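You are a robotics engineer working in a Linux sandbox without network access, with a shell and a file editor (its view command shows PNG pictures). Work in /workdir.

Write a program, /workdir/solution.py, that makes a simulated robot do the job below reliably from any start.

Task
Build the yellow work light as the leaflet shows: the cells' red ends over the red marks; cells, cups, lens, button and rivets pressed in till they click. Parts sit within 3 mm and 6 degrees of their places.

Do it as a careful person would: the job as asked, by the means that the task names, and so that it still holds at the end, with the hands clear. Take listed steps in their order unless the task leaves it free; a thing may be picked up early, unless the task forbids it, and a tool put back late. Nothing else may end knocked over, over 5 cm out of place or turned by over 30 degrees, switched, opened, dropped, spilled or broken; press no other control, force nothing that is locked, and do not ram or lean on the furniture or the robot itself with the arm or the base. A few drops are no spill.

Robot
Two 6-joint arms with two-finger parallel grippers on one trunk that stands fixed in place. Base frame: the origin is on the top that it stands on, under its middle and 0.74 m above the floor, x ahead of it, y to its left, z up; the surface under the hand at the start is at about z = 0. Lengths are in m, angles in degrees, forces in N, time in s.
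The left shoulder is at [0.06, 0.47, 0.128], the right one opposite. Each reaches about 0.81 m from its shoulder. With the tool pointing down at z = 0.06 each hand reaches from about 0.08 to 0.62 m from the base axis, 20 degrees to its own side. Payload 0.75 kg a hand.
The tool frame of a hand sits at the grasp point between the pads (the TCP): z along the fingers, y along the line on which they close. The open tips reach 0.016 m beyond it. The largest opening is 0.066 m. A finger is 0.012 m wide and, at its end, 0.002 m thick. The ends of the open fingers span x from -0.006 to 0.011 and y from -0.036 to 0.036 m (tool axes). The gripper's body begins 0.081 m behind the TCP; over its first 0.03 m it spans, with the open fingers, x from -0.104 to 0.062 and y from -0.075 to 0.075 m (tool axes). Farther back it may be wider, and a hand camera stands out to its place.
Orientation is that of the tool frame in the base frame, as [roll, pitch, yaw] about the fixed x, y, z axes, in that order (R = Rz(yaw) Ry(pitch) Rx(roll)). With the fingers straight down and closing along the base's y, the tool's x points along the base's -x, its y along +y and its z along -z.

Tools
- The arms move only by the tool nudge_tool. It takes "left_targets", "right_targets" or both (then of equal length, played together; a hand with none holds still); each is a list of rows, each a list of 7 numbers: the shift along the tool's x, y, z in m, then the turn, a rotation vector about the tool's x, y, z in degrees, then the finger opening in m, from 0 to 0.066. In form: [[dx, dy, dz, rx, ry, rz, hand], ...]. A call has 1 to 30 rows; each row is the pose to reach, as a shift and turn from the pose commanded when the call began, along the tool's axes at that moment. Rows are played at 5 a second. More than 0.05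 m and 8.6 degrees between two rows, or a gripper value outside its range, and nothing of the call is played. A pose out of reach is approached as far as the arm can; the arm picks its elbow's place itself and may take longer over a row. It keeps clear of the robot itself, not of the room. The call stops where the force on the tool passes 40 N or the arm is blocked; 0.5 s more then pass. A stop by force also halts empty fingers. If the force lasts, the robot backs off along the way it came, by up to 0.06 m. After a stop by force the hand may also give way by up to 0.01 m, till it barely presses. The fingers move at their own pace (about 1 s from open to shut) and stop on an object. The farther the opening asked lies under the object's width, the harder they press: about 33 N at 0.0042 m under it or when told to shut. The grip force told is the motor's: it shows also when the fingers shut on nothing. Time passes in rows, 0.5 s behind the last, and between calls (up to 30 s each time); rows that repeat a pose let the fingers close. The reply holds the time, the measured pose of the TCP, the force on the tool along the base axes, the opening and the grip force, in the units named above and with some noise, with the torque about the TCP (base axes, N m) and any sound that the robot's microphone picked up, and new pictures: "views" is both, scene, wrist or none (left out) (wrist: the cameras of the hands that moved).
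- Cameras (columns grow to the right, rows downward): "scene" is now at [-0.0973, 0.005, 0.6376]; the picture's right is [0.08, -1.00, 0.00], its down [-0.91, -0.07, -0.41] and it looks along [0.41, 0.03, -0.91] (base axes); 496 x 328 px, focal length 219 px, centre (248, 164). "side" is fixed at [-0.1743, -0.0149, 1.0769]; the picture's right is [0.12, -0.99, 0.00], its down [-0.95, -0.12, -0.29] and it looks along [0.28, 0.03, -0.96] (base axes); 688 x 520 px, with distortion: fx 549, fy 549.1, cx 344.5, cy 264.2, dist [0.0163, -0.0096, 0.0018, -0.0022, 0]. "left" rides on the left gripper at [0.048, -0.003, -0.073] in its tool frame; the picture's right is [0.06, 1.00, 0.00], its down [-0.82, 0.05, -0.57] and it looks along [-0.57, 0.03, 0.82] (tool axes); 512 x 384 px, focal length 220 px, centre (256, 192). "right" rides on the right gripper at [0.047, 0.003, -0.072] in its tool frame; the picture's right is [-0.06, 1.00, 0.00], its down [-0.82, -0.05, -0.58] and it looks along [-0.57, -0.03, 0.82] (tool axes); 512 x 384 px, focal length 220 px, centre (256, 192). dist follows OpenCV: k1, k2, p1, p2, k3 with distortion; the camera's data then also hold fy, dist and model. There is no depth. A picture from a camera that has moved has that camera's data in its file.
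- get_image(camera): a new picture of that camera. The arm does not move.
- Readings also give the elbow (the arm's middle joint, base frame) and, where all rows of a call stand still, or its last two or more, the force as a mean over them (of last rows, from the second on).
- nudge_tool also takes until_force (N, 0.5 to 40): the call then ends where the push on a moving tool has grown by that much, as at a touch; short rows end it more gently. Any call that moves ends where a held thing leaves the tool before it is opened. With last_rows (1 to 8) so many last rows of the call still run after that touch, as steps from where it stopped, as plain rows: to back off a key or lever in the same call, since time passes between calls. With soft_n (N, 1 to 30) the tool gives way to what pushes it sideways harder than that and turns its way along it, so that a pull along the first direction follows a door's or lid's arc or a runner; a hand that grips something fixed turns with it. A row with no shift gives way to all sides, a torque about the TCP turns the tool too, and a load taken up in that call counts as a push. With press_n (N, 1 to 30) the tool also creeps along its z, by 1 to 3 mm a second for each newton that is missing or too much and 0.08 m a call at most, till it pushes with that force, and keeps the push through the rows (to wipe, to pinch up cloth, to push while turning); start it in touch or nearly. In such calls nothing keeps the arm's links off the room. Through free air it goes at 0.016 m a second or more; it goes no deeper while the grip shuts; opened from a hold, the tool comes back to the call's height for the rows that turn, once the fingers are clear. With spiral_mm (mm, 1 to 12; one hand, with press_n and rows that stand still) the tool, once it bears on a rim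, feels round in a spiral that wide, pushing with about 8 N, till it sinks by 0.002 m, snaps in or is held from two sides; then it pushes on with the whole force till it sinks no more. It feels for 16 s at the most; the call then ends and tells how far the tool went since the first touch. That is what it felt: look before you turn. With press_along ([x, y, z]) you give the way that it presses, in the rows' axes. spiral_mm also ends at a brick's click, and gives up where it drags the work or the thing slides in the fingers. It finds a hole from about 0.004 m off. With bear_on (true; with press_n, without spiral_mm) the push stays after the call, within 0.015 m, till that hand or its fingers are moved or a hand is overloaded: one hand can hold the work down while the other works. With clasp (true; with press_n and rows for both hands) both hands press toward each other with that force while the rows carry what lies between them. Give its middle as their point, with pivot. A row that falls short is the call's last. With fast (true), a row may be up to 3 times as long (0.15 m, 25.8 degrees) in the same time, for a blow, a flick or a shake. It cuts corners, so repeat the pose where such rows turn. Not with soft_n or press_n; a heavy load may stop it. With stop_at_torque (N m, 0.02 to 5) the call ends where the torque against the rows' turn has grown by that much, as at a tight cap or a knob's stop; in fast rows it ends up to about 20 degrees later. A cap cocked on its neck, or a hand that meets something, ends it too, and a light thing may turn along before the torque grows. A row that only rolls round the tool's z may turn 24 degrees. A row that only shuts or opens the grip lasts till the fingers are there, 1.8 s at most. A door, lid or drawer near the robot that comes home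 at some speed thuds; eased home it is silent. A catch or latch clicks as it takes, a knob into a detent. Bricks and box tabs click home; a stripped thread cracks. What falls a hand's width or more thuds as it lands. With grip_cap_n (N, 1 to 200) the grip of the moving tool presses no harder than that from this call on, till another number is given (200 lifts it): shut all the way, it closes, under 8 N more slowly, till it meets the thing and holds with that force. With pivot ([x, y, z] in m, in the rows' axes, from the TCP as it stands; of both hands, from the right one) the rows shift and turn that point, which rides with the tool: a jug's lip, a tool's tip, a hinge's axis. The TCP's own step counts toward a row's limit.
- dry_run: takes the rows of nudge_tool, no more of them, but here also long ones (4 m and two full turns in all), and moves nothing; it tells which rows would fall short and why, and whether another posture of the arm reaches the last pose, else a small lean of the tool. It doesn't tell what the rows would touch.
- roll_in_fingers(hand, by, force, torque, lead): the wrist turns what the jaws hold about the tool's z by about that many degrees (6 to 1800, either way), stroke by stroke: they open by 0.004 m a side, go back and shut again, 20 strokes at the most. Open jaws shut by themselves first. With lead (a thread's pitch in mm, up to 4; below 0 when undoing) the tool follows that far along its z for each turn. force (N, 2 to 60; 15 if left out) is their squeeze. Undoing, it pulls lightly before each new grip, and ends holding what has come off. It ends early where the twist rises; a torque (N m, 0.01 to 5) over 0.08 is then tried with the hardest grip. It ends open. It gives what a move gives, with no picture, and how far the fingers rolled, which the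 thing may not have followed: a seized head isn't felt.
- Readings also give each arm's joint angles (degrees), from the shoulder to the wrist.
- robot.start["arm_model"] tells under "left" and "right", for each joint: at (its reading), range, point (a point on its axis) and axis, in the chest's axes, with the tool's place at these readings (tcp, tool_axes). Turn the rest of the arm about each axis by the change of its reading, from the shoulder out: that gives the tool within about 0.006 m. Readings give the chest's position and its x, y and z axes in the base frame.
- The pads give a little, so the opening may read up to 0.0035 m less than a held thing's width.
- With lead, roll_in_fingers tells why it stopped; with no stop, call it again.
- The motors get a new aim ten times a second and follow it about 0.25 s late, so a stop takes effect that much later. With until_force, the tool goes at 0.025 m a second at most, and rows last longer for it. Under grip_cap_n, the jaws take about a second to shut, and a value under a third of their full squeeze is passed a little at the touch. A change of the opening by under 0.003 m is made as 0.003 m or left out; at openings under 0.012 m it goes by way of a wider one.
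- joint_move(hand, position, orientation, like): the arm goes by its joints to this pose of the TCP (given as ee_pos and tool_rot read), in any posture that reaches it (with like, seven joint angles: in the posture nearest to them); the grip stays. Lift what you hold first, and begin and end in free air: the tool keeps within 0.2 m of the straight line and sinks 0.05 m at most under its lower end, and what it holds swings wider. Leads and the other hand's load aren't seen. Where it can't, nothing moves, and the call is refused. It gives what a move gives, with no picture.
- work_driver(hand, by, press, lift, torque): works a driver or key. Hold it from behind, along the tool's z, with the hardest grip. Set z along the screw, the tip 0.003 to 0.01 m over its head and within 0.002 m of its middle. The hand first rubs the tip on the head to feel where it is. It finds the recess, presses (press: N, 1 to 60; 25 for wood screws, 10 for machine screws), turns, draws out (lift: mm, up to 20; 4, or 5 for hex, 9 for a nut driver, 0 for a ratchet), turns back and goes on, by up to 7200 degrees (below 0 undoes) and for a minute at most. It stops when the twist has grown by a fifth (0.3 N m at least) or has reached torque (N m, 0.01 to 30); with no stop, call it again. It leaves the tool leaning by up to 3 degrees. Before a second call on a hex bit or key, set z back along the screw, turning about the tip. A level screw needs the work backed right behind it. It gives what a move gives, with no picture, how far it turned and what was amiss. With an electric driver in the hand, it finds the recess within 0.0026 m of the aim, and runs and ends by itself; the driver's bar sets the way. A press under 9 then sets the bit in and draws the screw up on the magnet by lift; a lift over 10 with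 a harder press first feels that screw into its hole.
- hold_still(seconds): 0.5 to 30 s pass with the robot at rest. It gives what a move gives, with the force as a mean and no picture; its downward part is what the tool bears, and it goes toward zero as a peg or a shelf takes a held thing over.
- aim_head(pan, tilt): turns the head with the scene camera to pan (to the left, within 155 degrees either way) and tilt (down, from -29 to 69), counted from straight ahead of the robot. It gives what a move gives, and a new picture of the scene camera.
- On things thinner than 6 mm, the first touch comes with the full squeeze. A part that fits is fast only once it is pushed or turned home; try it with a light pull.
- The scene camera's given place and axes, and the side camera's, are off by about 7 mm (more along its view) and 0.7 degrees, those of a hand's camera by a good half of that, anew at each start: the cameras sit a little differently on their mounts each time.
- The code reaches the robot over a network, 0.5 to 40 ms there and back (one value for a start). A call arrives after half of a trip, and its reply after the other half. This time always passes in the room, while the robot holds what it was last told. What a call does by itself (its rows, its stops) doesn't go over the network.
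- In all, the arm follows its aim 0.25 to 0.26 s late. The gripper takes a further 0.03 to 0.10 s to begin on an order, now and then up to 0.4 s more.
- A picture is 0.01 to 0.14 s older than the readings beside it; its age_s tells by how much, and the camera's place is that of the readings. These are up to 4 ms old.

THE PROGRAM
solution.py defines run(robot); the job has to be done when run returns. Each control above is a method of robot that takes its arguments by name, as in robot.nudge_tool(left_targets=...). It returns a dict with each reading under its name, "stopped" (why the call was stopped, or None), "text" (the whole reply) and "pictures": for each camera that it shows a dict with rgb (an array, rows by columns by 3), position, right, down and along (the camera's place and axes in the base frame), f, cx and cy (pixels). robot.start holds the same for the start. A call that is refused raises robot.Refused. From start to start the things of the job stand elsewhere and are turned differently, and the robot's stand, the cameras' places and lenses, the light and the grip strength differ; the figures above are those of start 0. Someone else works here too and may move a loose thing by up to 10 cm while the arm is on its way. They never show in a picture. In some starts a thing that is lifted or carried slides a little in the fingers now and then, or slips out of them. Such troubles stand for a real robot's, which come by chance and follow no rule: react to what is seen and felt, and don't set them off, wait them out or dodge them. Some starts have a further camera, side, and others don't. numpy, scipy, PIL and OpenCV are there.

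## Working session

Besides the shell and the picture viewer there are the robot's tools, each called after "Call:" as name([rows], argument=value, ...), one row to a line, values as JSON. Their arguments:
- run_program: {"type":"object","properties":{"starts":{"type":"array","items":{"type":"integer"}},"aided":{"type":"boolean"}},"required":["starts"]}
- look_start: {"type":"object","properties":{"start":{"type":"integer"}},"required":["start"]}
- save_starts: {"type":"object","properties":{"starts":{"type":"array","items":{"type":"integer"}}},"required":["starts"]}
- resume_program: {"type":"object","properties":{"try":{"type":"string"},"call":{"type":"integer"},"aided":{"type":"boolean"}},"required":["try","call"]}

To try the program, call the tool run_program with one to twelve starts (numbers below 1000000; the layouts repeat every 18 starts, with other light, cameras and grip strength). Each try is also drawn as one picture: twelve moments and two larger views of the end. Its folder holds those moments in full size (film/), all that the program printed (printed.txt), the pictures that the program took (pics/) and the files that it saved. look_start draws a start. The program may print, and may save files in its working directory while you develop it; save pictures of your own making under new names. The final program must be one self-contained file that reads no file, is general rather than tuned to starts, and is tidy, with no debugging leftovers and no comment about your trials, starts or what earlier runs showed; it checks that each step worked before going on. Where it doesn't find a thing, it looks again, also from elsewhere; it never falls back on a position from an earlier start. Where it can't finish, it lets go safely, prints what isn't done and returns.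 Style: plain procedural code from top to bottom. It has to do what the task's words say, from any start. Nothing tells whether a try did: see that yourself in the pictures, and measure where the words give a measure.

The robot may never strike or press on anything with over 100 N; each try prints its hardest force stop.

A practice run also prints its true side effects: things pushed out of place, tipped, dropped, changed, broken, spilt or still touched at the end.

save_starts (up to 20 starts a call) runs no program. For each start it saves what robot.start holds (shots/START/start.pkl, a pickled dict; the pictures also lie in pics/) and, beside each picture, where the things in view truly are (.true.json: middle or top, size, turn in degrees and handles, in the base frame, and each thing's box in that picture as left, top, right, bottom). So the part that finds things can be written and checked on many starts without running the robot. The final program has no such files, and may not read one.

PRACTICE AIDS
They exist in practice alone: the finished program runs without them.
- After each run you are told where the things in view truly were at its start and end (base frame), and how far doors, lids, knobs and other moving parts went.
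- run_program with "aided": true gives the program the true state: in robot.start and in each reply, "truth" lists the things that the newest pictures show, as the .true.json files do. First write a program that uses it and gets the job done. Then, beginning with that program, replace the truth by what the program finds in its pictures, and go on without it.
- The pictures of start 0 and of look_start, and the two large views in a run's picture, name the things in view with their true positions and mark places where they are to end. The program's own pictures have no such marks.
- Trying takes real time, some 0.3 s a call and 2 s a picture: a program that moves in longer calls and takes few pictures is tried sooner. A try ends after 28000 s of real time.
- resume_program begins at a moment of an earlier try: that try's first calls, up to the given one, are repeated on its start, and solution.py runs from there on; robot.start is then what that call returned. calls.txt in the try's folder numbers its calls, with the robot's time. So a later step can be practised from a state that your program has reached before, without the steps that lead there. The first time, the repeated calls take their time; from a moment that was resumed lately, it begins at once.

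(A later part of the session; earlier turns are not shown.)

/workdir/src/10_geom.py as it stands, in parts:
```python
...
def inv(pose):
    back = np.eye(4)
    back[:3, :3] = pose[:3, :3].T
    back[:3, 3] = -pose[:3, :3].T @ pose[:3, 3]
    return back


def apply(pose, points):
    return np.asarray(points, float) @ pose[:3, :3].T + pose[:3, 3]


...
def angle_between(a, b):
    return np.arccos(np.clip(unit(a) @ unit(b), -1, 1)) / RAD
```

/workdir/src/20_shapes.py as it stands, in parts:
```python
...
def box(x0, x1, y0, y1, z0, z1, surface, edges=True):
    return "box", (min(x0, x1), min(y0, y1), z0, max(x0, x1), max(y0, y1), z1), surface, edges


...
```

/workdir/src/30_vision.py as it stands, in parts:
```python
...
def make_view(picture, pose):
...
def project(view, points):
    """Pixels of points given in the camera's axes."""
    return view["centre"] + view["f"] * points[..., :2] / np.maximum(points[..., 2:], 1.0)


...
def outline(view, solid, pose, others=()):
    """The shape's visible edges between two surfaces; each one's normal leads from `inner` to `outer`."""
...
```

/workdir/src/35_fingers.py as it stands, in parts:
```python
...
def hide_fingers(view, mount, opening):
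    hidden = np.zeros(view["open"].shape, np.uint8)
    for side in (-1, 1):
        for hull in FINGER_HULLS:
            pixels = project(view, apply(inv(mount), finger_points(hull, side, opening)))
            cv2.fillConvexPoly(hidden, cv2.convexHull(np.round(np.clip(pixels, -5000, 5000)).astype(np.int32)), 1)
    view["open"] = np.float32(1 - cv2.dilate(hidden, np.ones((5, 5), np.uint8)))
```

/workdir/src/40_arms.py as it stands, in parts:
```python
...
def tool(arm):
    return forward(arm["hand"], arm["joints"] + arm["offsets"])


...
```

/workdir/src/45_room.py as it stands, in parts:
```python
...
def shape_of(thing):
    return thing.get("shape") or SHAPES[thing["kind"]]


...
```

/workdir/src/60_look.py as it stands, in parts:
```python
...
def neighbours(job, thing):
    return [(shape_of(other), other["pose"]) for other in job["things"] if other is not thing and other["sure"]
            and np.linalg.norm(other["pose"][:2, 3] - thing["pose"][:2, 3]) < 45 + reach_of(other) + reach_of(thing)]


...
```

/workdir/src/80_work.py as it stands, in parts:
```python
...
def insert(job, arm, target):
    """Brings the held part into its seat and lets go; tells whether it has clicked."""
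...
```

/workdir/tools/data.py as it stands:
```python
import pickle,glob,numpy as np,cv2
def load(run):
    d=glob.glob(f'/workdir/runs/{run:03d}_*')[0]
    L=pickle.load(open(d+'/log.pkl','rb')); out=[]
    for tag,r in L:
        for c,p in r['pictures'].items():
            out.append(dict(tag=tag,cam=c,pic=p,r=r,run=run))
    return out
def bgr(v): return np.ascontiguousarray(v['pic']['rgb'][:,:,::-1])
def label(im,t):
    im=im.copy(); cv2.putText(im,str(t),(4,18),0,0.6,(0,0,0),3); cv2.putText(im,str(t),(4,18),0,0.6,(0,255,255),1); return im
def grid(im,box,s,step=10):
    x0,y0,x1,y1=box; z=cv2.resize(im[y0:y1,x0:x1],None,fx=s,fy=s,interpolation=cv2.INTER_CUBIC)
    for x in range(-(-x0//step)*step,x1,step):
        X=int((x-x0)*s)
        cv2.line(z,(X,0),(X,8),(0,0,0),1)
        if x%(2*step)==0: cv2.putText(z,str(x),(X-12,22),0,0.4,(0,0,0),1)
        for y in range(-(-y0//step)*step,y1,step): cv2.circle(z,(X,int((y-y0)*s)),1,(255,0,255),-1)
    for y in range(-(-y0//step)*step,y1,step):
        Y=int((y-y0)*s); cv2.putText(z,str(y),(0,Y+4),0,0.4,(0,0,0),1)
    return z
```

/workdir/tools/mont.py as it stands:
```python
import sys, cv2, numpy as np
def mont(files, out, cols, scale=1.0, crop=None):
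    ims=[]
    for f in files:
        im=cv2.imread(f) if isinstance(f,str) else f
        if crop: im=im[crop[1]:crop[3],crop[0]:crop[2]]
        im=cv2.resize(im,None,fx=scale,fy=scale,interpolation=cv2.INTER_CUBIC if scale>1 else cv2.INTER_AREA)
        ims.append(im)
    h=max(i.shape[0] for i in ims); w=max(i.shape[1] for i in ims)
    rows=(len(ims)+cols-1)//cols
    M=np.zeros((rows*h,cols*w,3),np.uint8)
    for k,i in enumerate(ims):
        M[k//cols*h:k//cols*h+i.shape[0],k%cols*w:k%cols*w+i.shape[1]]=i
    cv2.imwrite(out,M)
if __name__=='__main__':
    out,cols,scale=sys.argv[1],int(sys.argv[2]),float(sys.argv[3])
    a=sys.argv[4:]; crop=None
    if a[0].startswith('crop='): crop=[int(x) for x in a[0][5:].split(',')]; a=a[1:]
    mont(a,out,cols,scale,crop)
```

Call:
run_program(starts=[18,23,32,35], aided=true)

```text
start 18: the program ran to its end; ended at 685 s after 352 calls; force stops 1, the hardest at 40 N; side effects: none; picture: runs/014_start18/film.png
truly, at the start (base frame, m): work light back middle [0.325, -0.036, 0.022], turned -90.0 degrees; switch board middle [0.17, 0.152, 0.012], turned -168.0 degrees; lamp strip middle [0.297, -0.383, 0.006], turned 84.0 degrees; work light front middle [0.378, -0.296, 0.017], turned -93.0 degrees; lithium cell middle [0.161, 0.041, 0.009], turned -40.0 degrees; lithium cell middle [0.086, 0.139, 0.009], turned 151.0 degrees; beam cup middle [0.428, -0.112, 0.008], turned -114.0 degrees; beam cup middle [0.475, -0.358, 0.008], turned -175.0 degrees; beam cup middle [0.193, -0.353, 0.008], turned 179.0 degrees; beam cup middle [0.051, -0.259, 0.008], turned -10.0 degrees; bar lens middle [0.432, 0.115, 0.006], turned 61.0 degrees; rubber button middle [0.384, 0.225, 0.009], turned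 130.0 degrees; push rivet middle [0.086, 0.344, 0.006], turned 54.0 degrees; push rivet middle [0.336, 0.332, 0.006], turned -4.0 degrees; push rivet middle [0.316, 0.141, 0.006], turned -115.0 degrees; push rivet middle [0.328, 0.151, 0.006], turned 24.0 degrees
truly, at the end (base frame, m): work light back middle [0.249, -0.043, 0.022], turned 15.0 degrees; switch board middle [0.322, -0.025, 0.034], turned -165.0 degrees; lamp strip middle [0.239, -0.031, 0.027], turned 17.0 degrees; work light front middle [0.378, -0.296, 0.017], turned -93.0 degrees; lithium cell middle [0.263, -0.039, 0.013], turned 15.0 degrees; lithium cell middle [0.192, -0.057, 0.013], turned 15.0 degrees; beam cup middle [0.428, -0.112, 0.008], turned -114.0 degrees; beam cup middle [0.212, -0.056, 0.04], turned 1.0 degrees; beam cup middle [0.176, -0.06, 0.034], turned -23.0 degrees; beam cup middle [0.051, -0.259, 0.008], turned -10.0 degrees; bar lens middle [0.432, 0.115, 0.006], turned 61.0 degrees; rubber button middle [0.384, 0.225, 0.009], turned 130.0 degrees; push rivet middle [0.086, 0.344, 0.006], turned 54.0 degrees; push rivet middle [0.336, 0.332, 0.006], turned -4.0 degrees; push rivet middle [0.316, 0.141, 0.006], turned -115.0 degrees; push rivet middle [0.328, 0.151, 0.006], turned 24.0 degrees
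Trying again: the fingers did not get round the cup
Not done: the cup.
352   685 END cpu 26

start 23: the program ran to its end; ended at 440 s after 246 calls; force stops 0; side effects: none; picture: runs/014_start23/film.png
truly, at the start (base frame, m): work light back middle [0.293, 0.061, 0.022], turned -94.0 degrees; switch board middle [0.197, 0.463, 0.012], turned -99.0 degrees; lamp strip middle [0.147, 0.064, 0.006], turned -96.0 degrees; work light front middle [0.389, -0.186, 0.017], turned -103.0 degrees; lithium cell middle [0.208, 0.153, 0.009], turned -89.0 degrees; lithium cell middle [0.377, 0.212, 0.009], turned -35.0 degrees; beam cup middle [0.182, -0.161, 0.008], turned -24.0 degrees; beam cup middle [0.518, -0.264, 0.008], turned -129.0 degrees; beam cup middle [0.208, -0.295, 0.008], turned 109.0 degrees; beam cup middle [0.283, -0.097, 0.008], turned -121.0 degrees; bar lens middle [0.4, 0.021, 0.006], turned 54.0 degrees; rubber button middle [0.474, 0.35, 0.009], turned 174.0 degrees; push rivet middle [0.085, 0.093, 0.006], turned 127.0 degrees; push rivet middle [0.423, 0.142, 0.006], turned -15.0 degrees; push rivet middle [0.441, 0.21, 0.006], turned -60.0 degrees; push rivet middle [0.121, 0.277, 0.006], turned -104.0 degrees
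truly, at the end (base frame, m): work light back middle [0.236, -0.022, 0.022], turned -150.0 degrees; switch board middle [0.172, -0.059, 0.034], turned 31.0 degrees; lamp strip middle [0.251, -0.013, 0.025], turned -150.0 degrees; work light front middle [0.389, -0.186, 0.017], turned -103.0 degrees; lithium cell middle [0.288, 0.007, 0.013], turned -150.0 degrees; lithium cell middle [0.224, -0.029, 0.013], turned -150.0 degrees; beam cup middle [0.266, -0.005, 0.036], turned -53.0 degrees; beam cup middle [0.518, -0.264, 0.008], turned -129.0 degrees; beam cup middle [0.296, 0.012, 0.036], turned 98.0 degrees; beam cup middle [0.237, -0.021, 0.036], turned -134.0 degrees; bar lens middle [0.4, 0.021, 0.006], turned 54.0 degrees; rubber button middle [0.474, 0.35, 0.009], turned 174.0 degrees; push rivet middle [0.085, 0.093, 0.006], turned 127.0 degrees; push rivet middle [0.423, 0.142, 0.006], turned -15.0 degrees; push rivet middle [0.441, 0.21, 0.006], turned -60.0 degrees; push rivet middle [0.121, 0.277, 0.006], turned -104.0 degrees
245   440 CRASH ~~~~~^^^^^^^^^^^^^^^^^^^^^^^^^^^^^^^^^^^^^^^^^^^^^^^^^^^^^^^^^^^^^^^^^^^^^^^^^^^^^^^^^^^^^^^^^^^^^^^^^^^^^^^^^^
  File "solution.py", line 699, in free_move
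    reply = play(job, arm, aims)
  File "solution.py", line 1644, in g
    t = _time.process_time(); r = f(*a, **k); _S['dt'] = _time.process_time() - t
                                  ~^^^^^^^^^
  File "solution.py", line 588, in play
    reply = take_readings(job, job["robot"].nudge_tool(**rows_for(arm, part), **options))
                               ~~~~~~~~~~~~~~~~~~~~~~~^^^^^^^^^^^^^^^^^^^^^^^^^^^^^^^^^^
  File "solution.py", line 1628, in call
    r = getattr(self._r, n)(**k)
           ~~~~~~~~~~~~^^
Refused: row 1 steps farther than a row can; nothing moved

245   440 END cpu 22

start 32: the program ran to its end; ended at 326 s after 158 calls; force stops 0; side effects: none; picture: runs/014_start32/film.png
truly, at the start (base frame, m): work light back middle [0.18, 0.036, 0.022], turned 156.0 degrees; switch board middle [0.434, -0.072, 0.012], turned -84.0 degrees; lamp strip middle [0.067, -0.089, 0.006], turned -175.0 degrees; work light front middle [0.434, -0.365, 0.017], turned -1.0 degrees; lithium cell middle [0.218, 0.43, 0.009], turned -155.0 degrees; lithium cell middle [0.059, 0.191, 0.009], turned -63.0 degrees; beam cup middle [0.268, -0.31, 0.008], turned 106.0 degrees; beam cup middle [0.188, -0.111, 0.008], turned -28.0 degrees; beam cup middle [0.267, -0.228, 0.008], turned 152.0 degrees; beam cup middle [0.213, -0.351, 0.008], turned 17.0 degrees; bar lens middle [0.329, -0.146, 0.006], turned 179.0 degrees; rubber button middle [0.276, 0.157, 0.009], turned -123.0 degrees; push rivet middle [0.323, 0.136, 0.006], turned 13.0 degrees; push rivet middle [0.191, 0.224, 0.012], turned -94.0 degrees; push rivet middle [0.417, 0.05, 0.006], turned 28.0 degrees; push rivet middle [0.396, 0.265, 0.006], turned 124.0 degrees
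truly, at the end (base frame, m): work light back middle [0.237, 0.036, 0.022], turned 165.0 degrees; switch board middle [0.434, -0.072, 0.012], turned -84.0 degrees; lamp strip middle [0.067, -0.089, 0.006], turned -175.0 degrees; work light front middle [0.434, -0.365, 0.017], turned -1.0 degrees; lithium cell middle [0.294, 0.02, 0.013], turned 165.0 degrees; lithium cell middle [0.223, 0.039, 0.013], turned 165.0 degrees; beam cup middle [0.268, -0.31, 0.008], turned 106.0 degrees; beam cup middle [0.188, -0.111, 0.008], turned -28.0 degrees; beam cup middle [0.267, -0.228, 0.008], turned 152.0 degrees; beam cup middle [0.213, -0.351, 0.008], turned 17.0 degrees; bar lens middle [0.329, -0.146, 0.006], turned 179.0 degrees; rubber button middle [0.276, 0.157, 0.009], turned -123.0 degrees; push rivet middle [0.323, 0.136, 0.006], turned 13.0 degrees; push rivet middle [0.191, 0.224, 0.012], turned -94.0 degrees; parts stand middle [0.23, 0.283, 0.011], turned -96.0 degrees; key torch middle [0.334, -0.74, 0.011], turned 71.0 degrees
Trying again: the fingers did not get round the switch
Trying again: the fingers did not get round the switch
Trying again: the fingers did not get round the switch
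Trying again: the fingers did not get round the switch
Trying again: the fingers did not get round the switch
Trying again: the fingers did not get round the switch
Not done: the switch.
158   326 END cpu 18

start 35: the program ran to its end; ended at 143 s after 61 calls; force stops 0; side effects: none; picture: runs/014_start35/film.png
truly, at the start (base frame, m): work light back middle [0.279, -0.048, 0.022], turned 85.0 degrees; switch board middle [0.361, 0.227, 0.012], turned 62.0 degrees; lamp strip middle [0.114, -0.25, 0.006], turned 2.0 degrees; work light front middle [0.421, -0.332, 0.017], turned 3.0 degrees; lithium cell middle [0.071, 0.325, 0.009], turned 39.0 degrees; lithium cell middle [0.491, 0.301, 0.009], turned -162.0 degrees; beam cup middle [0.366, -0.23, 0.008], turned -142.0 degrees; beam cup middle [0.253, 0.111, 0.008], turned 29.0 degrees; beam cup middle [0.365, -0.019, 0.008], turned -176.0 degrees; beam cup middle [0.298, -0.204, 0.008], turned 1.0 degrees; bar lens middle [0.423, 0.105, 0.006], turned -68.0 degrees; push rivet middle [0.346, 0.101, 0.006], turned 20.0 degrees; push rivet middle [0.334, 0.324, 0.006], turned 91.0 degrees; push rivet middle [0.144, 0.077, 0.006], turned 43.0 degrees; push rivet middle [0.129, 0.178, 0.006], turned 125.0 degrees; leaflet middle [0.59, 0.009, 0.133], turned -89.0 degrees
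truly, at the end (base frame, m): work light back middle [0.214, -0.02, 0.022], turned -150.0 degrees; switch board middle [0.361, 0.227, 0.012], turned 62.0 degrees; lamp strip middle [0.114, -0.25, 0.006], turned 2.0 degrees; work light front middle [0.421, -0.332, 0.017], turned 3.0 degrees; lithium cell middle [0.071, 0.325, 0.009], turned 39.0 degrees; lithium cell middle [0.491, 0.301, 0.009], turned -162.0 degrees; beam cup middle [0.366, -0.23, 0.008], turned -142.0 degrees; beam cup middle [0.253, 0.111, 0.008], turned 29.0 degrees; beam cup middle [0.365, -0.019, 0.008], turned -176.0 degrees; beam cup middle [0.298, -0.204, 0.008], turned 1.0 degrees; bar lens middle [0.423, 0.105, 0.006], turned -68.0 degrees; push rivet middle [0.346, 0.101, 0.006], turned 20.0 degrees; push rivet middle [0.334, 0.324, 0.006], turned 91.0 degrees; push rivet middle [0.144, 0.077, 0.006], turned 43.0 degrees; push rivet middle [0.129, 0.178, 0.006], turned 125.0 degrees; parts stand middle [0.248, 0.26, 0.011], turned -90.0 degrees
 60   143 CRASH ~~~~~^^^^^^^^^^^^^^^^^^^^^^^^^^^^^^^^^^^^^^^^^^^^^^^^^^^^^^^^^^^^^^^^^^^^^^^^^^^^^^^^^^^^^^^^^^^^^^^^^^^^^^^^^^
  File "solution.py", line 699, in free_move
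    reply = play(job, arm, aims)
  File "solution.py", line 1644, in g
    t = _time.process_time(); r = f(*a, **k); _S['dt'] = _time.process_time() - t
                                  ~^^^^^^^^^
  File "solution.py", line 588, in play
    reply = take_readings(job, job["robot"].nudge_tool(**rows_for(arm, part), **options))
                               ~~~~~~~~~~~~~~~~~~~~~~~^^^^^^^^^^^^^^^^^^^^^^^^^^^^^^^^^^
  File "solution.py", line 1628, in call
    r = getattr(self._r, n)(**k)
           ~~~~~~~~~~~~^^
Refused: row 1 steps farther than a row can; nothing moved

 60   143 END cpu 14
```

```bash
cd /workdir; for d in runs/014*; do echo $d; grep -E "DONE|TROUBLE|CRASH|END|solve .* 7 " $d/trace.txt | sed 's/back \[0[^|]*|//' | cut -d';' -f1 | cut -c1-170; done
```

```text
runs/014_start18
 19    50   solve right 7 misfit 0.99 off [-0.  -0.   0.3  1.3  1.5 -5.1] mount [-0.2  0.5  0.1  0.3  0.1  0.1] back [316.1 -32.3 -89.3] 0.2s
 52   122   solve left 7 misfit 1.86 off [ 0.2  0.2  0.1 -1.   1.9 -0.1] mount [-0.2  0.3 -0.1  0.2  0.1  0.1] back [240.6 -42.3  14.7] 0.2s
 75   162 DONE cell by hand [-0.6 -0.1 -0.1]  cell[-58.7   0.2  13. ] y0 t0
 97   198 DONE cell by hand [-0.4 -0.6 -0.6]  cell[13.6  0.7 13. ] y0 t9
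115   229 DONE switch by hand [-0.1 -0.4 -0. ]  board[73.5 -0.  34. ] y-180 t0
181   427 DONE strip by hand [ 2.5 -3.7 12.4]  board[73.8  0.9 34. ] y-180 t0
224   491 DONE cup by hand [0.6 0.1 0.3]  board[73.5 -0.  34. ] y-180 t0
319   624 DONE cup by hand [ 1.2 -1.9 10.7]  strip[-6.6 14.2 27. ] y2 t18
327   641 TROUBLE the fingers did not get round the cup
352   685 END cpu 26
runs/014_start23
 19    48   solve left 7 misfit 1.57 off [-0.   0.1  0.   0.8  0.   0.1] mount [ 0.3  0.7 -0.2  0.3 -0.1 -0.1] back [294.5  62.2 -94.4] 0.1s
 57   129   solve right 7 misfit 0.68 off [-0.8  0.2 -0.1  2.2 -0.2 -2.6] mount [ 0.1  0.1  0.1  0.2 -0.  -0.1] back [ 239.3  -22.9 -149.7] 0.2s
 83   174 DONE cell by hand [-0.4  0.1 -0.3]  cell[-59.7  -0.3  13. ] y0 t4
108   214 DONE cell by hand [ 0.3  0.2 -1.4]  cell[-59.7  -0.3  13. ] y0 t3
133   266 DONE switch by hand [ 0.4 -1.8 -1.5]  board[73.9  0.  34. ] y-179 t0
153   303 DONE strip by hand [-0.3 -0.3  1. ]  board[73.9  0.  34. ] y-179 t0
192   358 DONE cup by hand [-0.3 -0.7  0.7]  board[74.4  0.9 34. ] y-179 t0
217   396 DONE cup by hand [-0.1 -0.4  0.8]  strip[-17.5  -0.3  25. ] y0 t0
240   428 DONE cup by hand [-0.  -0.3  0.4]  cell[-59.5   0.9  13. ] y0 t3
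245   440 CRASH ~~~~~^^^^^^^^^^^^^^^^^^^^^^^^^^^^^^^^^^^^^^^^^^^^^^^^^^^^^^^^^^^^^^^^^^^^^^^^^^^^^^^^^^^^^^^^^^^^^^^^^^^^^^^^^^
245   440 END cpu 22
runs/014_start32
 19    54   solve left 7 misfit 1.51 off [-0.   0.2  0.2  1.7  0.3 -0.5] mount [-0.1 -0.1  0.1 -0.1  0.   0. ] back [182.2  39.  156.5] 0.2s
 51   123   solve right 7 misfit 1.29 off [-1.3 -0.1 -0.2  2.7  1.7 -3.1] mount [-0.4  0.1 -0.1  0.   0.2  0.1] back [236.1  34.7 164.4] 0.2s
 79   174 DONE cell by hand [ 0.1 -0.3 -0. ]  cell[-59.6  -1.5  13. ] y1 t1
106   221 DONE cell by hand [-0.1  0.1 -1.2]  cell[-59.2   0.7  13. ] y0 t1
117   246 TROUBLE the fingers did not get round the switch
126   264 TROUBLE the fingers did not get round the switch
133   276 TROUBLE the fingers did not get round the switch
141   291 TROUBLE the fingers did not get round the switch
149   306 TROUBLE the fingers did not get round the switch
157   322 TROUBLE the fingers did not get round the switch
158   326 END cpu 18
runs/014_start35
 19    52   solve right 7 misfit 0.86 off [ 0.   0.4 -0.  -2.2 -2.7 -1. ] mount [-0.2  0.6 -0.1  0.3  0.   0. ] back [291.7 -51.8  84.3] 0.2s
 55   131   solve left 7 misfit 1.06 off [ 0.9  0.1 -0.5 -0.   0.4  4.2] mount [-0.1 -0.6  0.  -0.2  0.1  0.1] back [ 223.2  -17.9 -148.5] 0.2s
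 60   143 CRASH ~~~~~^^^^^^^^^^^^^^^^^^^^^^^^^^^^^^^^^^^^^^^^^^^^^^^^^^^^^^^^^^^^^^^^^^^^^^^^^^^^^^^^^^^^^^^^^^^^^^^^^^^^^^^^^^
 60   143 END cpu 14
```

```bash
cd /workdir; awk '$1>=100 && $1<=226' runs/014_start18/trace.txt | grep -v "^ *[0-9]* *[0-9]* *moved" | cut -c1-210; echo; awk '$1>=108 && $1<=127' runs/014_start32/trace.txt | cut -c1-210
```

```text
101   208   fit switch r6 s0.92 n109 step [ 0.2 -0.3 -0.9 -0.   0.   0.3] at [ 162.7  150.9   -1.1 -168. ] 0.0s
101   208   align 0 from [ 0.3 -0.9  3.8 -0.2 -0.4 -0.7] to [ 0.3 -0.9  3.8 -0.2 -0.4 -0.7] trim [ 25  84  49 -31 -44  12]
102   210   lower miss [ 0.3 -0.3  0.2 -0.3 -0.4  0. ] F [ 0.5 -1.3  4.3]
103   211   grip 14.8 32.6
105   213   hold True  step [-0.1 -0.   0.7 -0.1 -0.7  0.1] open 14.8
107   217   fit back r6 s0.87 n67 step [-0.1 -0.7  0.3 -0.1 -0.2  0. ] at [239.9 -40.3   0.   14.4] 0.0s
109   220   hold True  step [ 0.6  0.  -1.3  0.  -0.7 -0.1] open 14.8
109   220   track [-0.2  0.4 -0.4 -0.   0.1 -0. ]
110   222   align 1 from [ 0.7  0.2 -2.3  0.9 -0.7  0.1] to [-0.4  0.2 -4.6  0.6 -0.   0. ] trim [  9  -1  58  -9 -34  14]
111   224   lower miss [ 0.  -0.4  2.   0.1 -0.   0. ] F [  6.4 -11.    6.8]
115   229 DONE switch by hand [-0.1 -0.4 -0. ] back [0.248, -0.038, 0.022] 15.0 | board[73.5 -0.  34. ] y-180 t0; cell[13.6  0.5 13. ] y0 t9; cell[-59.6   1.5  13. ] y-1 t0
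115   229   fit back r6 s0.84 n244 step [ 0.3  0.8  0.1  0.2 -0.   0.5] at [239.7 -39.1  -0.3  14.8] 0.1s
115   229 STEP 3 strip
118   236   fit strip r28 s0.98 n244 step [-10.8  -5.9  -1.3   0.   -0.1   0.9] at [ 290.1 -379.8   -1.3   84.9] 0.2s
118   236   fit front r28 s0.92 n239 step [  -3.    -7.7   -2.3    0.2    0.1 -176. ] at [ 370.1 -292.    -2.3  -92. ] 0.1s
118   236  inspect strip True
118   236  plan strip cost 2.9 right open 54 tool [ 290.5 -376.3   17.7  180.     0.1  -95.1] -> [ 226.7  -42.6   36.   179.8    0.  -165.2] 0.1s
121   243   fit strip r6 s0.93 n225 step [ 0.2  0.2 -0.1  0.1  0.2  0. ] at [ 289.9 -379.5   -1.4   84.9] 0.0s
122   246   align 1 from [-0.2  1.5 -0.8  0.9  0.1 -0.1] to [ 0.5 -0.5  0.4 -0.2 -0.2 -0.2] trim [ 14  36  28 -60   9  40]
123   247   lower miss [-0.4  0.4 -0.1  0.1 -0.1  0.4] F [1.6 1.6 6.1]
124   248   grip 47.3 32.9
126   250   hold True  step [-0.1  0.   0.2 -0.  -0.   0.4] open 47.3
128   255   fit back r6 s0.88 n160 step [-0.8  5.   0.4 -0.   0.2  0.4] at [237.7 -34.4   0.1  15.2] 0.1s
130   259   hold True  step [ 0.  -0.  -0.1 -0.   0.  -0. ] open 47.3
130   259   track [ 0.4  0.1 -0.3  0.   0.1  0. ]
131   261   align 1 from [ 0.7 -1.5 -2.2 -0.4 -0.2 -0.1] to [ 0.1 -0.  -0.2 -0.1 -0.  -0.1] trim [  1   7  42  53 -34 -33]
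132   262   lower miss [ 1.2  3.6 11.2  1.1 -0.3  0.1] F [ 1.3  1.8 17.6]
133   279    TEXT the right tool went since the first touch: [0.0, 0.0009, -0.001]
133   279   feel moved [-0.1  0.5 -1.1 -0.1  0.5  0.3] F [-0.2 -1.2 11.2] ['the right tool went since the first touch', 'truth']
135   281   lower miss [ 6.3 -3.5 -5.5 -0.5  0.1 -0. ] F [2.6 5.9 5.3]
136   282   hold True  step [ 0.1 -0.1 -1.  -0.5 -0.3 -0.3] open 47.3
136   282   track [-0.1 -2.4 -0.6 -0.  -0.1  0.2]
140   290   align 4 from [ 5.9 -1.1 -3.9  0.1  0.   0.1] to [-0.4 -0.6 -0.5  0.2  0.   0.1] trim [ 92 -41   7 100  -4   1]
141   292   lower miss [ 0.7  3.6 11.9  1.  -0.2  0.4] F [ 0.4  0.6 20.3]
142   309    TEXT the right tool went since the first touch: [0.0008, -0.0033, -0.0007]
142   309   feel moved [ 0.9 -3.4 -0.6  0.3  0.  -0.8] F [ 0.4  0.4 11.1] ['the right tool went since the first touch', 'truth']
144   311   lower miss [ 1.2 -6.1 -0.8 -0.6  0.1  0.8] F [-1.5 -5.6  1.9]
145   312   hold True  step [ 0.  -0.1 -0.8 -0.3 -0.2 -0. ] open 47.3
145   312   track [0. 0. 0. 0. 0. 0.]
149   320   align 4 from [ 0.1 -6.3 -0.2 -0.3 -0.   0.8] to [-0.8 -0.3 -0.9 -0.1 -0.   0.2] trim [ 80   3 -40  94 -17  72]
150   322   lower miss [ 0.7  2.5 12.   0.8 -0.4  0.5] F [-1.9 -2.6 21.9]
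151   338    TEXT the right tool went since the first touch: [0.0016, -0.0016, -0.0007]
151   338   feel moved [ 1.4 -1.4 -0.5  0.5  0.4  1. ] F [-0.1  0.4 11.2] ['the right tool went since the first touch', 'truth']
153   340   lower miss [ 4.1 -3.9 -1.2 -0.6 -0.1 -0.8] F [-1.6 -4.9  2.6]
154   341   hold True  step [ 0.1 -0.  -0.7 -0.1 -0.4 -0. ] open 47.3
154   341   track [0. 0. 0. 0. 0. 0.]
156   346   align 2 from [ 4.4 -5.1 -0.5 -0.4 -0.4 -0.8] to [-0.6 -0.1 -0.5 -0.1 -0.1 -0.1] trim [ 98 -10 -34 112 -50 -37]
157   347   lower miss [ 0.3  3.4 12.   1.1 -0.5  0.3] F [ 0.7 -0.8 21.9]
158   364    TEXT the right tool went since the first touch: [0.0005, 0.0002, -0.0005]
158   364   feel moved [ 0.4  0.2 -0.4  0.4  0.6  0.7] F [ 0.6  0.9 11.2] ['the right tool went since the first touch', 'truth']
160   366   lower miss [ 2.4 -2.3 -1.6 -0.3  0.1 -0.1] F [ 0.9 -1.4  2.9]
161   367   hold True  step [ 0.   0.  -0.7  0.  -0.3  0. ] open 47.3
161   367   track [0. 0. 0. 0. 0. 0.]
164   373   align 3 from [ 3.5 -1.9 -1.  -0.3 -0.2 -0.1] to [-0.9  0.5 -0.1  0.1  0.2 -0. ] trim [ 96 -28 -11  84 -65 -59]
165   374   lower miss [ 0.6  3.1 12.   0.9 -0.3  0.1] F [-0.8 -2.6 20.3]
166   391    TEXT the right tool went since the first touch: [0.0008, 0.0002, -0.0006]
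166   391   feel moved [ 0.7  0.1 -0.6  0.2  0.2  0.5] F [ 0.6  0.8 11.3] ['the right tool went since the first touch', 'truth']
168   393   lower miss [ 2.  -3.2 -0.9 -0.6 -0.1  0.4] F [ 0.2 -1.4  4.1]
169   394   hold True  step [-0.1  0.   1.8  0.3 -0.4 -0. ] open 47.3
169   394   track [0. 0. 0. 0. 0. 0.]
173   403   align 4 from [ 1.9 -2.  -2.7 -0.7 -0.6  0.4] to [-0.2  0.3  1.1 -0.  -0.1 -0. ] trim [ 81 -24 -12 105 -76 -45]
174   404   lower miss [ 1.   3.  12.2  1.1 -0.3  0.2] F [ 0.6  0.9 20.7]
175   421    TEXT the right tool went since the first touch: [0.0002, 0.0005, -0.0006]
175   421   feel moved [ 0.1  0.3 -0.7  0.   0.4  0. ] F [ 0.3  0.5 11.2] ['the right tool went since the first touch', 'truth']
177   423   lower miss [ 3.4 -2.9 -1.6 -0.3  0.3  0.2] F [0.5 2.  2.9]
181   427 DONE strip by hand [ 2.5 -3.7 12.4] back [0.247, -0.048, 0.022] 15.0 | board[73.8  0.9 34. ] y-180 t0; strip[-11.3   4.1  33. ] y0 t3; cell[14.6  0.2 13. ] y0 t9; cell[-59.2  -0.7  13. ] y0 t1
181   427   fit back r6 s0.29 n111 step [ 3.7 -6.5  0.8 -0.1 -0.2 -0.4] at [243.9 -41.8  -0.2  15. ] 0.1s
181   427   fit back r28 s0.36 n130 step [-3.  -8.8  0.6 -0.3 -0.1  1.1] at [238.  -45.8  -0.3  16.5] 0.3s
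181   427 STEP 4 cup
183   432   fit cup r28 s0.59 n31 step [-0.3 -7.7  0.1  0.   0.   0. ] at [ 185.8 -350.5    0.1    0. ] 0.0s
183   432  inspect cup True
183   432  plan cup cost 0.7 right open 41 tool [ 188.2 -348.    23.6  180.     0.  -135. ] -> [ 169.8  -55.6   48.9 -179.9    0.2   15.4] 0.2s
185   436   fit cup r6 s0.81 n44 step [-0.4  0.2 -0.2  0.   0.   3.4] at [ 185.4 -350.3   -0.1    3.4] 0.0s
186   438   align 1 from [ 4.3 -7.3  2.8 -1.1 -0.5 -3.7] to [ 0.6 -0.3  0.4  0.1  0.1  0.3] trim [  95   93   67   96 -129   57]
187   439   lower miss [ 0.2 -0.4  0.3  0.1  0.1 -0. ] F [1.8 1.3 5.2]
188   440   grip 28.7 32.8
190   442   hold True  step [-0.4 -0.   0.5 -0.   0.8  0. ] open 28.7
193   449   fit back r6 s0.32 n57 step [-0.7 -4.7  1.1 -0.2 -0.1  0.1] at [239.2 -41.3   0.2  15.6] 0.0s
193   449   fit back r28 s0.32 n57 step [-0.7 -4.7  1.  -0.2 -0.1  0.1] at [239.2 -41.3   0.1  15.6] 0.2s
195   452   fit back r6 s0.37 n62 step [-0.7 -4.6  2.  -0.   0.1  0.2] at [239.1 -41.2   1.1  15.6] 0.0s
195   452   fit back r28 s0.25 n43 step [-1.  -7.5  1.2 -0.2 -0.1 -2.3] at [239.6 -44.1   0.3  13.1] 0.2s
197   455   fit back r6 s0.22 n55 step [-3.1 -0.5  1.  -0.1 -0.1  0. ] at [235.7 -37.8   0.1  15.4] 0.1s
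197   455   fit back r28 s0.49 n113 step [-3.1 -7.5  0.9 -0.2 -0.1  0.5] at [237.5 -44.6   0.   15.9] 0.2s
199   459   hold True  step [ 0.  -0.1  0.  -0.   0.2  0. ] open 27.8
199   459   track [0. 0. 0. 0. 0. 0.]
200   461   align 1 from [ 3.6 -4.1  2.9 -0.8 -0.8  0.4] to [ 0.5  0.5  3.   0.1 -0.  -0.2] trim [  23   95   62   99 -129    7]
201   463   lower miss [ 1.3  5.8  5.4  1.4 -0.5 -0.1] F [ 1.6  3.8 20.9]
206   468    TEXT stopped in row 3 (right hand): the force on the tool passed its limit at 40 N (the readings are from after the stop); the commanded pose is now the measured one
207   469   press False
209   472   lower miss [-6.6  3.9 -5.2  0.7  0.9 -0.1] F [0.8 1.7 4.4]
210   472   hold True  step [ 0.1 -0.  -0.2 -0.   0.1  0. ] open 27.8
210   472   track [0. 0. 0. 0. 0. 0.]
213   479   align 3 from [-6.6  3.8 -5.2  0.6  0.8 -0.1] to [-0.6  0.2  0.4  0.2  0.3 -0.1] trim [ -2  39  48 -23 -35  19]
214   480   lower miss [ 0.3 -0.1  2.8  0.2  0.1 -0.3] F [ 0.9  3.2 13.5]
220   487   press False
224   491 DONE cup by hand [0.6 0.1 0.3] back [0.248, -0.047, 0.022] 15.0 | board[73.5 -0.  34. ] y-180 t0; strip[-7.3 15.4 27. ] y2 t18; cell[13.3 -0.5 13. ] y0 t9; cell[-59.2  -0.7  13. ] y0 t9; cup[-72.8  -1
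224   491   fit back r6 s0.41 n109 step [ 0.8  0.6  0.4  0.   0.  -0.2] at [238.1 -43.8   0.4  15.7] 0.1s
224   491   fit back r28 s0.41 n109 step [ 0.8  0.6  0.4  0.   0.  -0.2] at [238.1 -43.8   0.4  15.7] 0.3s
224   491 STEP 5 cup
226   496   fit cup r28 s0.23 n12 step [-9.9 -7.1  0.   0.   0.   0. ] at [  38.7 -254.3    0.     0. ] 0.0s
226   496   fit cup r28 s0.23 n12 step [-9.9 -7.1  0.   0.   0.   0. ] at [  38.7 -254.3    0.     0. ] 0.0s

110   233   fit switch r28 s0.93 n128 step [-2.9 -1.3  0.1 -0.1 -0.1 95. ] at [431.9 -72.3   0.1  95. ] 0.2s
110   233   fit rivet r28 s0.83 n22 step [ -0.1 -12.1  17.9 -39.9  -0.    0. ] at [411.2  55.1  -0.1 -39.9] 0.1s
110   233  inspect switch True
110   233  plan switch cost 1.0 right open 27 tool [ 431.6  -68.9   23.1 -179.9   -0.   -85. ] -> [163.7  59.6  44.6 180.   -0.  -15.2] 0.0s
112   237   fit switch r6 s0.91 n107 step [-0.  -0.3 -0.4  0.1 -0.1  0.2] at [432.2 -72.3  -0.3  95.2] 0.0s
115   244   align 3 from [-1.8 -1.6 -7.5 -1.   0.3 -0.4] to [ 0.7 -0.3  1.4 -0.  -0.2 -0.1] trim [-12 -36  -3  69  -7 -22]
116   245   lower miss [ 0.8  2.3  8.5  0.7 -0.4 -0.2] F [1.9 2.4 4.3]
117   246 TROUBLE the fingers did not get round the switch
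117   246 STEP 2 switch
119   250   fit switch r28 s0.95 n154 step [ -0.2   0.2   0.3   0.1  -0.  179.9] at [432.  -72.5  -0.  -84.9] 0.2s
119   250  inspect switch True
119   250  plan switch cost 1.0 right open 27 tool [431.7 -69.   23.  180.   -0.  -84.9] -> [163.7  59.6  44.6 180.   -0.  -15.2] 0.0s
121   254   fit switch r6 s0.91 n108 step [-0.   0.2 -0.4 -0.   0.1  0.1] at [432.2 -72.5  -0.4 -84.7] 0.0s
124   261   align 3 from [-2.6 -2.8 -9.3 -1.4  0.8 -0.1] to [ 0.3 -1.  -2.6 -0.2  0.1 -0.2] trim [  4 -57  17  52 -25 -19]
125   262   lower miss [ 0.9  2.1  9.4  0.7 -0.7 -0.1] F [1.6 2.  5.6]
126   264 TROUBLE the fingers did not get round the switch
126   264 STEP 2 switch
```

```bash
cd /workdir; ls runs/014_start18/pics | sed -n '1,14p' | tr '\n' ' '; cat > tools/snap.py <<'E'
import sys,glob,pickle,os,time
sys.path.insert(0,'/workdir/tools')
exec(''.join(open(f).read() for f in sorted(glob.glob('/workdir/src/[0-9]*.py'))))
from mont import mont
from data import label
np.set_printoptions(precision=2,suppress=True,linewidth=200)
_C={}
def rundir(run,start=None): return glob.glob(f'/workdir/runs/{run:03d}_start{"*" if start is None else start}')[0]
def snaps(d):
    if d not in _C: _C[d]=pickle.load(open(d+'/snaps.pkl','rb'))
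    return _C[d]
def snap(d,call):
    S=snaps(d); k=[i for i,s in enumerate(S) if s[0]>=call][0]; n,h,st,pic,tr=S[k]; job=pickle.loads(st); arm=job['arms'][h]
    F=sorted(f for f in glob.glob(f'{d}/pics/*.png') if f.endswith(('left.png','right.png')) and not os.path.basename(f).startswith('000'))
    pic=dict(pic,rgb=cv2.imread(F[k])[:,:,::-1]); view=make_view(pic,tool(arm)@arm['mount']); hide_fingers(view,arm['mount'],arm['opening']); view['picture']=pic; view['call']=n; view['truth']=tr
    return job,arm,view
def overlay(view,items,s=2,box=None,txt=''):
    """items: (solid,pose,others,colour)"""
    im=cv2.resize(np.ascontiguousarray(view['picture']['rgb'][:,:,::-1]),None,fx=s,fy=s,interpolation=cv2.INTER_CUBIC)
    for solid,pose,others,col in items:
        L=outline(view,solid,pose,others)
        for p in project(view,apply(inv(view['pose'])@pose,L['edges'][:,:3])): cv2.circle(im,tuple(int(v) for v in (p+.5)*s*16-8),16,col,-1,cv2.LINE_AA,4)
    if box is not None: im=im[int(box[1]*s):int(box[3]*s),int(box[0]*s):int(box[2]*s)]
    return label(im,f"{view['call']} {txt}")
def show(job,arm,view,s=2,box=None,txt=''):
    return overlay(view,[(shape_of(t),t['pose'],neighbours(job,t),(0,0,255) if t is arm['held'] else (0,255,0) if t['sure'] else (255,0,255)) for t in job['things'] if np.linalg.norm(t['pose'][:3,3]-view['pose'][:3,3])<330],s,box,txt)
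if __name__=='__main__':
    d=rundir(int(sys.argv[1]),int(sys.argv[2])); s=float(sys.argv[3]); ims=[]
    for c in sys.argv[4:]:
        job,arm,view=snap(d,int(c)); ims.append(show(job,arm,view,s,(0,0,512,int(os.environ.get('H',300)))))
    mont(ims,'/workdir/v/a.png',max(1,int(1600/512/s)))
E
python3 tools/snap.py 14 18 1.5 126 128 130 136 145 181
```

```text
000_left.json 000_left.png 000_right.json 000_right.png 000_scene.json 000_scene.png 000_side.json 000_side.png 004_scene.json 004_scene.png 007_right.json 007_right.png 008_right.json 008_right.png 
```

View /workdir/v/a.png

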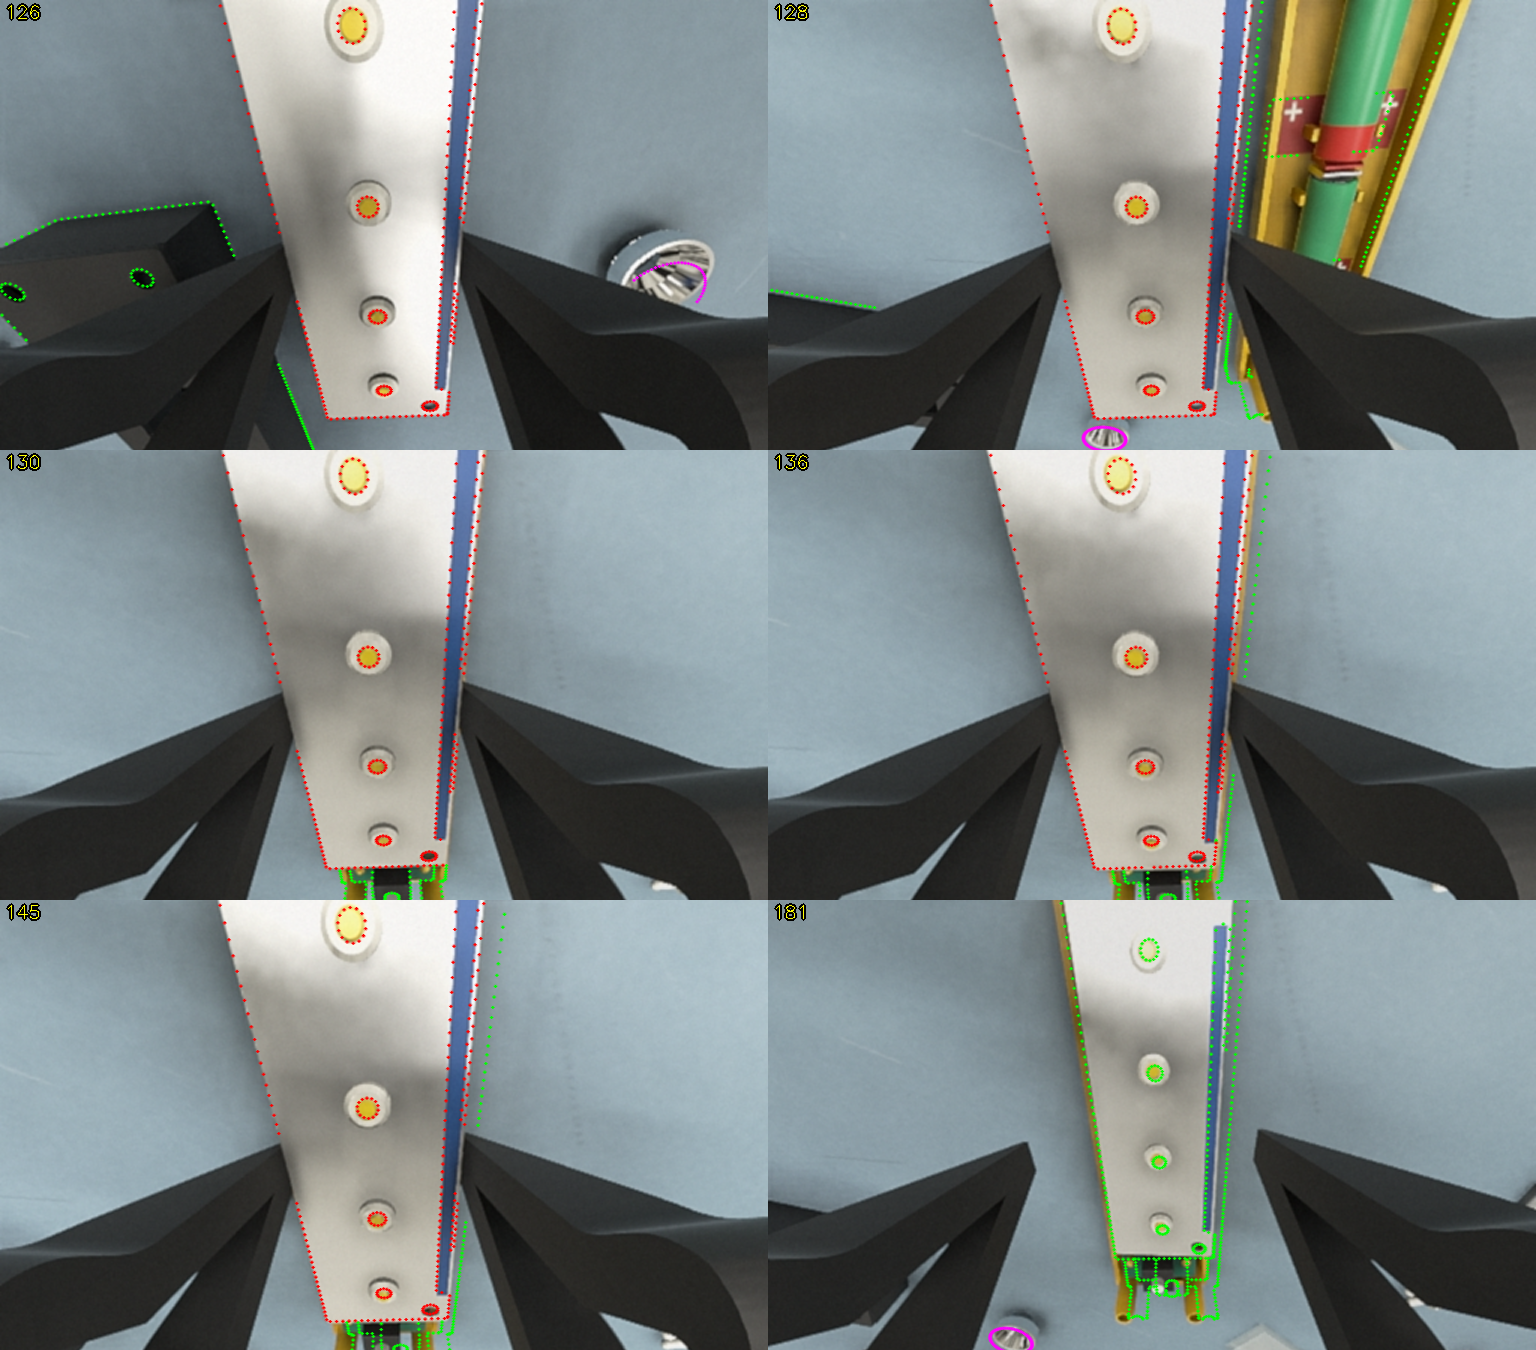

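```bash
cd /workdir; python3 - <<'E'
import sys; sys.path.insert(0,'tools')
from snap import *
ims=[]
for run,st in((14,18),(14,23),(14,32),(14,35),(13,18)):
    d=rundir(run,st)
    for s in snaps(d):
        job=pickle.loads(s[2]); arm=job['arms'][s[1]]
        if 'back' not in job or not arm['known'] or job['left']['strip']==0: continue
        cam=tool(arm)@arm['mount']
        for name,p in(('A',(49,17,30)),('B',(-83,17,30)),('S',(74,15,24)),('S',(74,-15,24))):
            if name=='S' and job['left']['switch']==0: continue
            w=apply(job['back']['pose'],p); l=apply(inv(cam),w); D=np.linalg.norm(l); ang=angle_between(cam[:3,3]-w,np.array([0,0,1.]))
            px=256+220*l[0]/l[2],192+220*l[1]/l[2]
            if l[2]>20 and D<150 and 30<px[0]<480 and 25<px[1]<150: ims.append((l[2],ang,name,d,s[0],px))
ims.sort(); out=[]
for z,ang,name,d,c,px in ims:
    job,arm,view=snap(d,c)
    if arm['held'] and arm['held']['kind'] in('strip','back') or view['open'][int(px[1]),int(px[0])]<1: continue
    x,y=int(px[0]),int(px[1]); im=view['picture']['rgb'][y-24:y+24,x-24:x+24,::-1]; out.append(label(cv2.resize(im,None,fx=6,fy=6,interpolation=cv2.INTER_CUBIC),f'{name} z{z:.0f} a{ang:.0f}'))
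    if len(out)==15: break
mont(out,'v/a.png',5)
E
```

```text
(no output)
```

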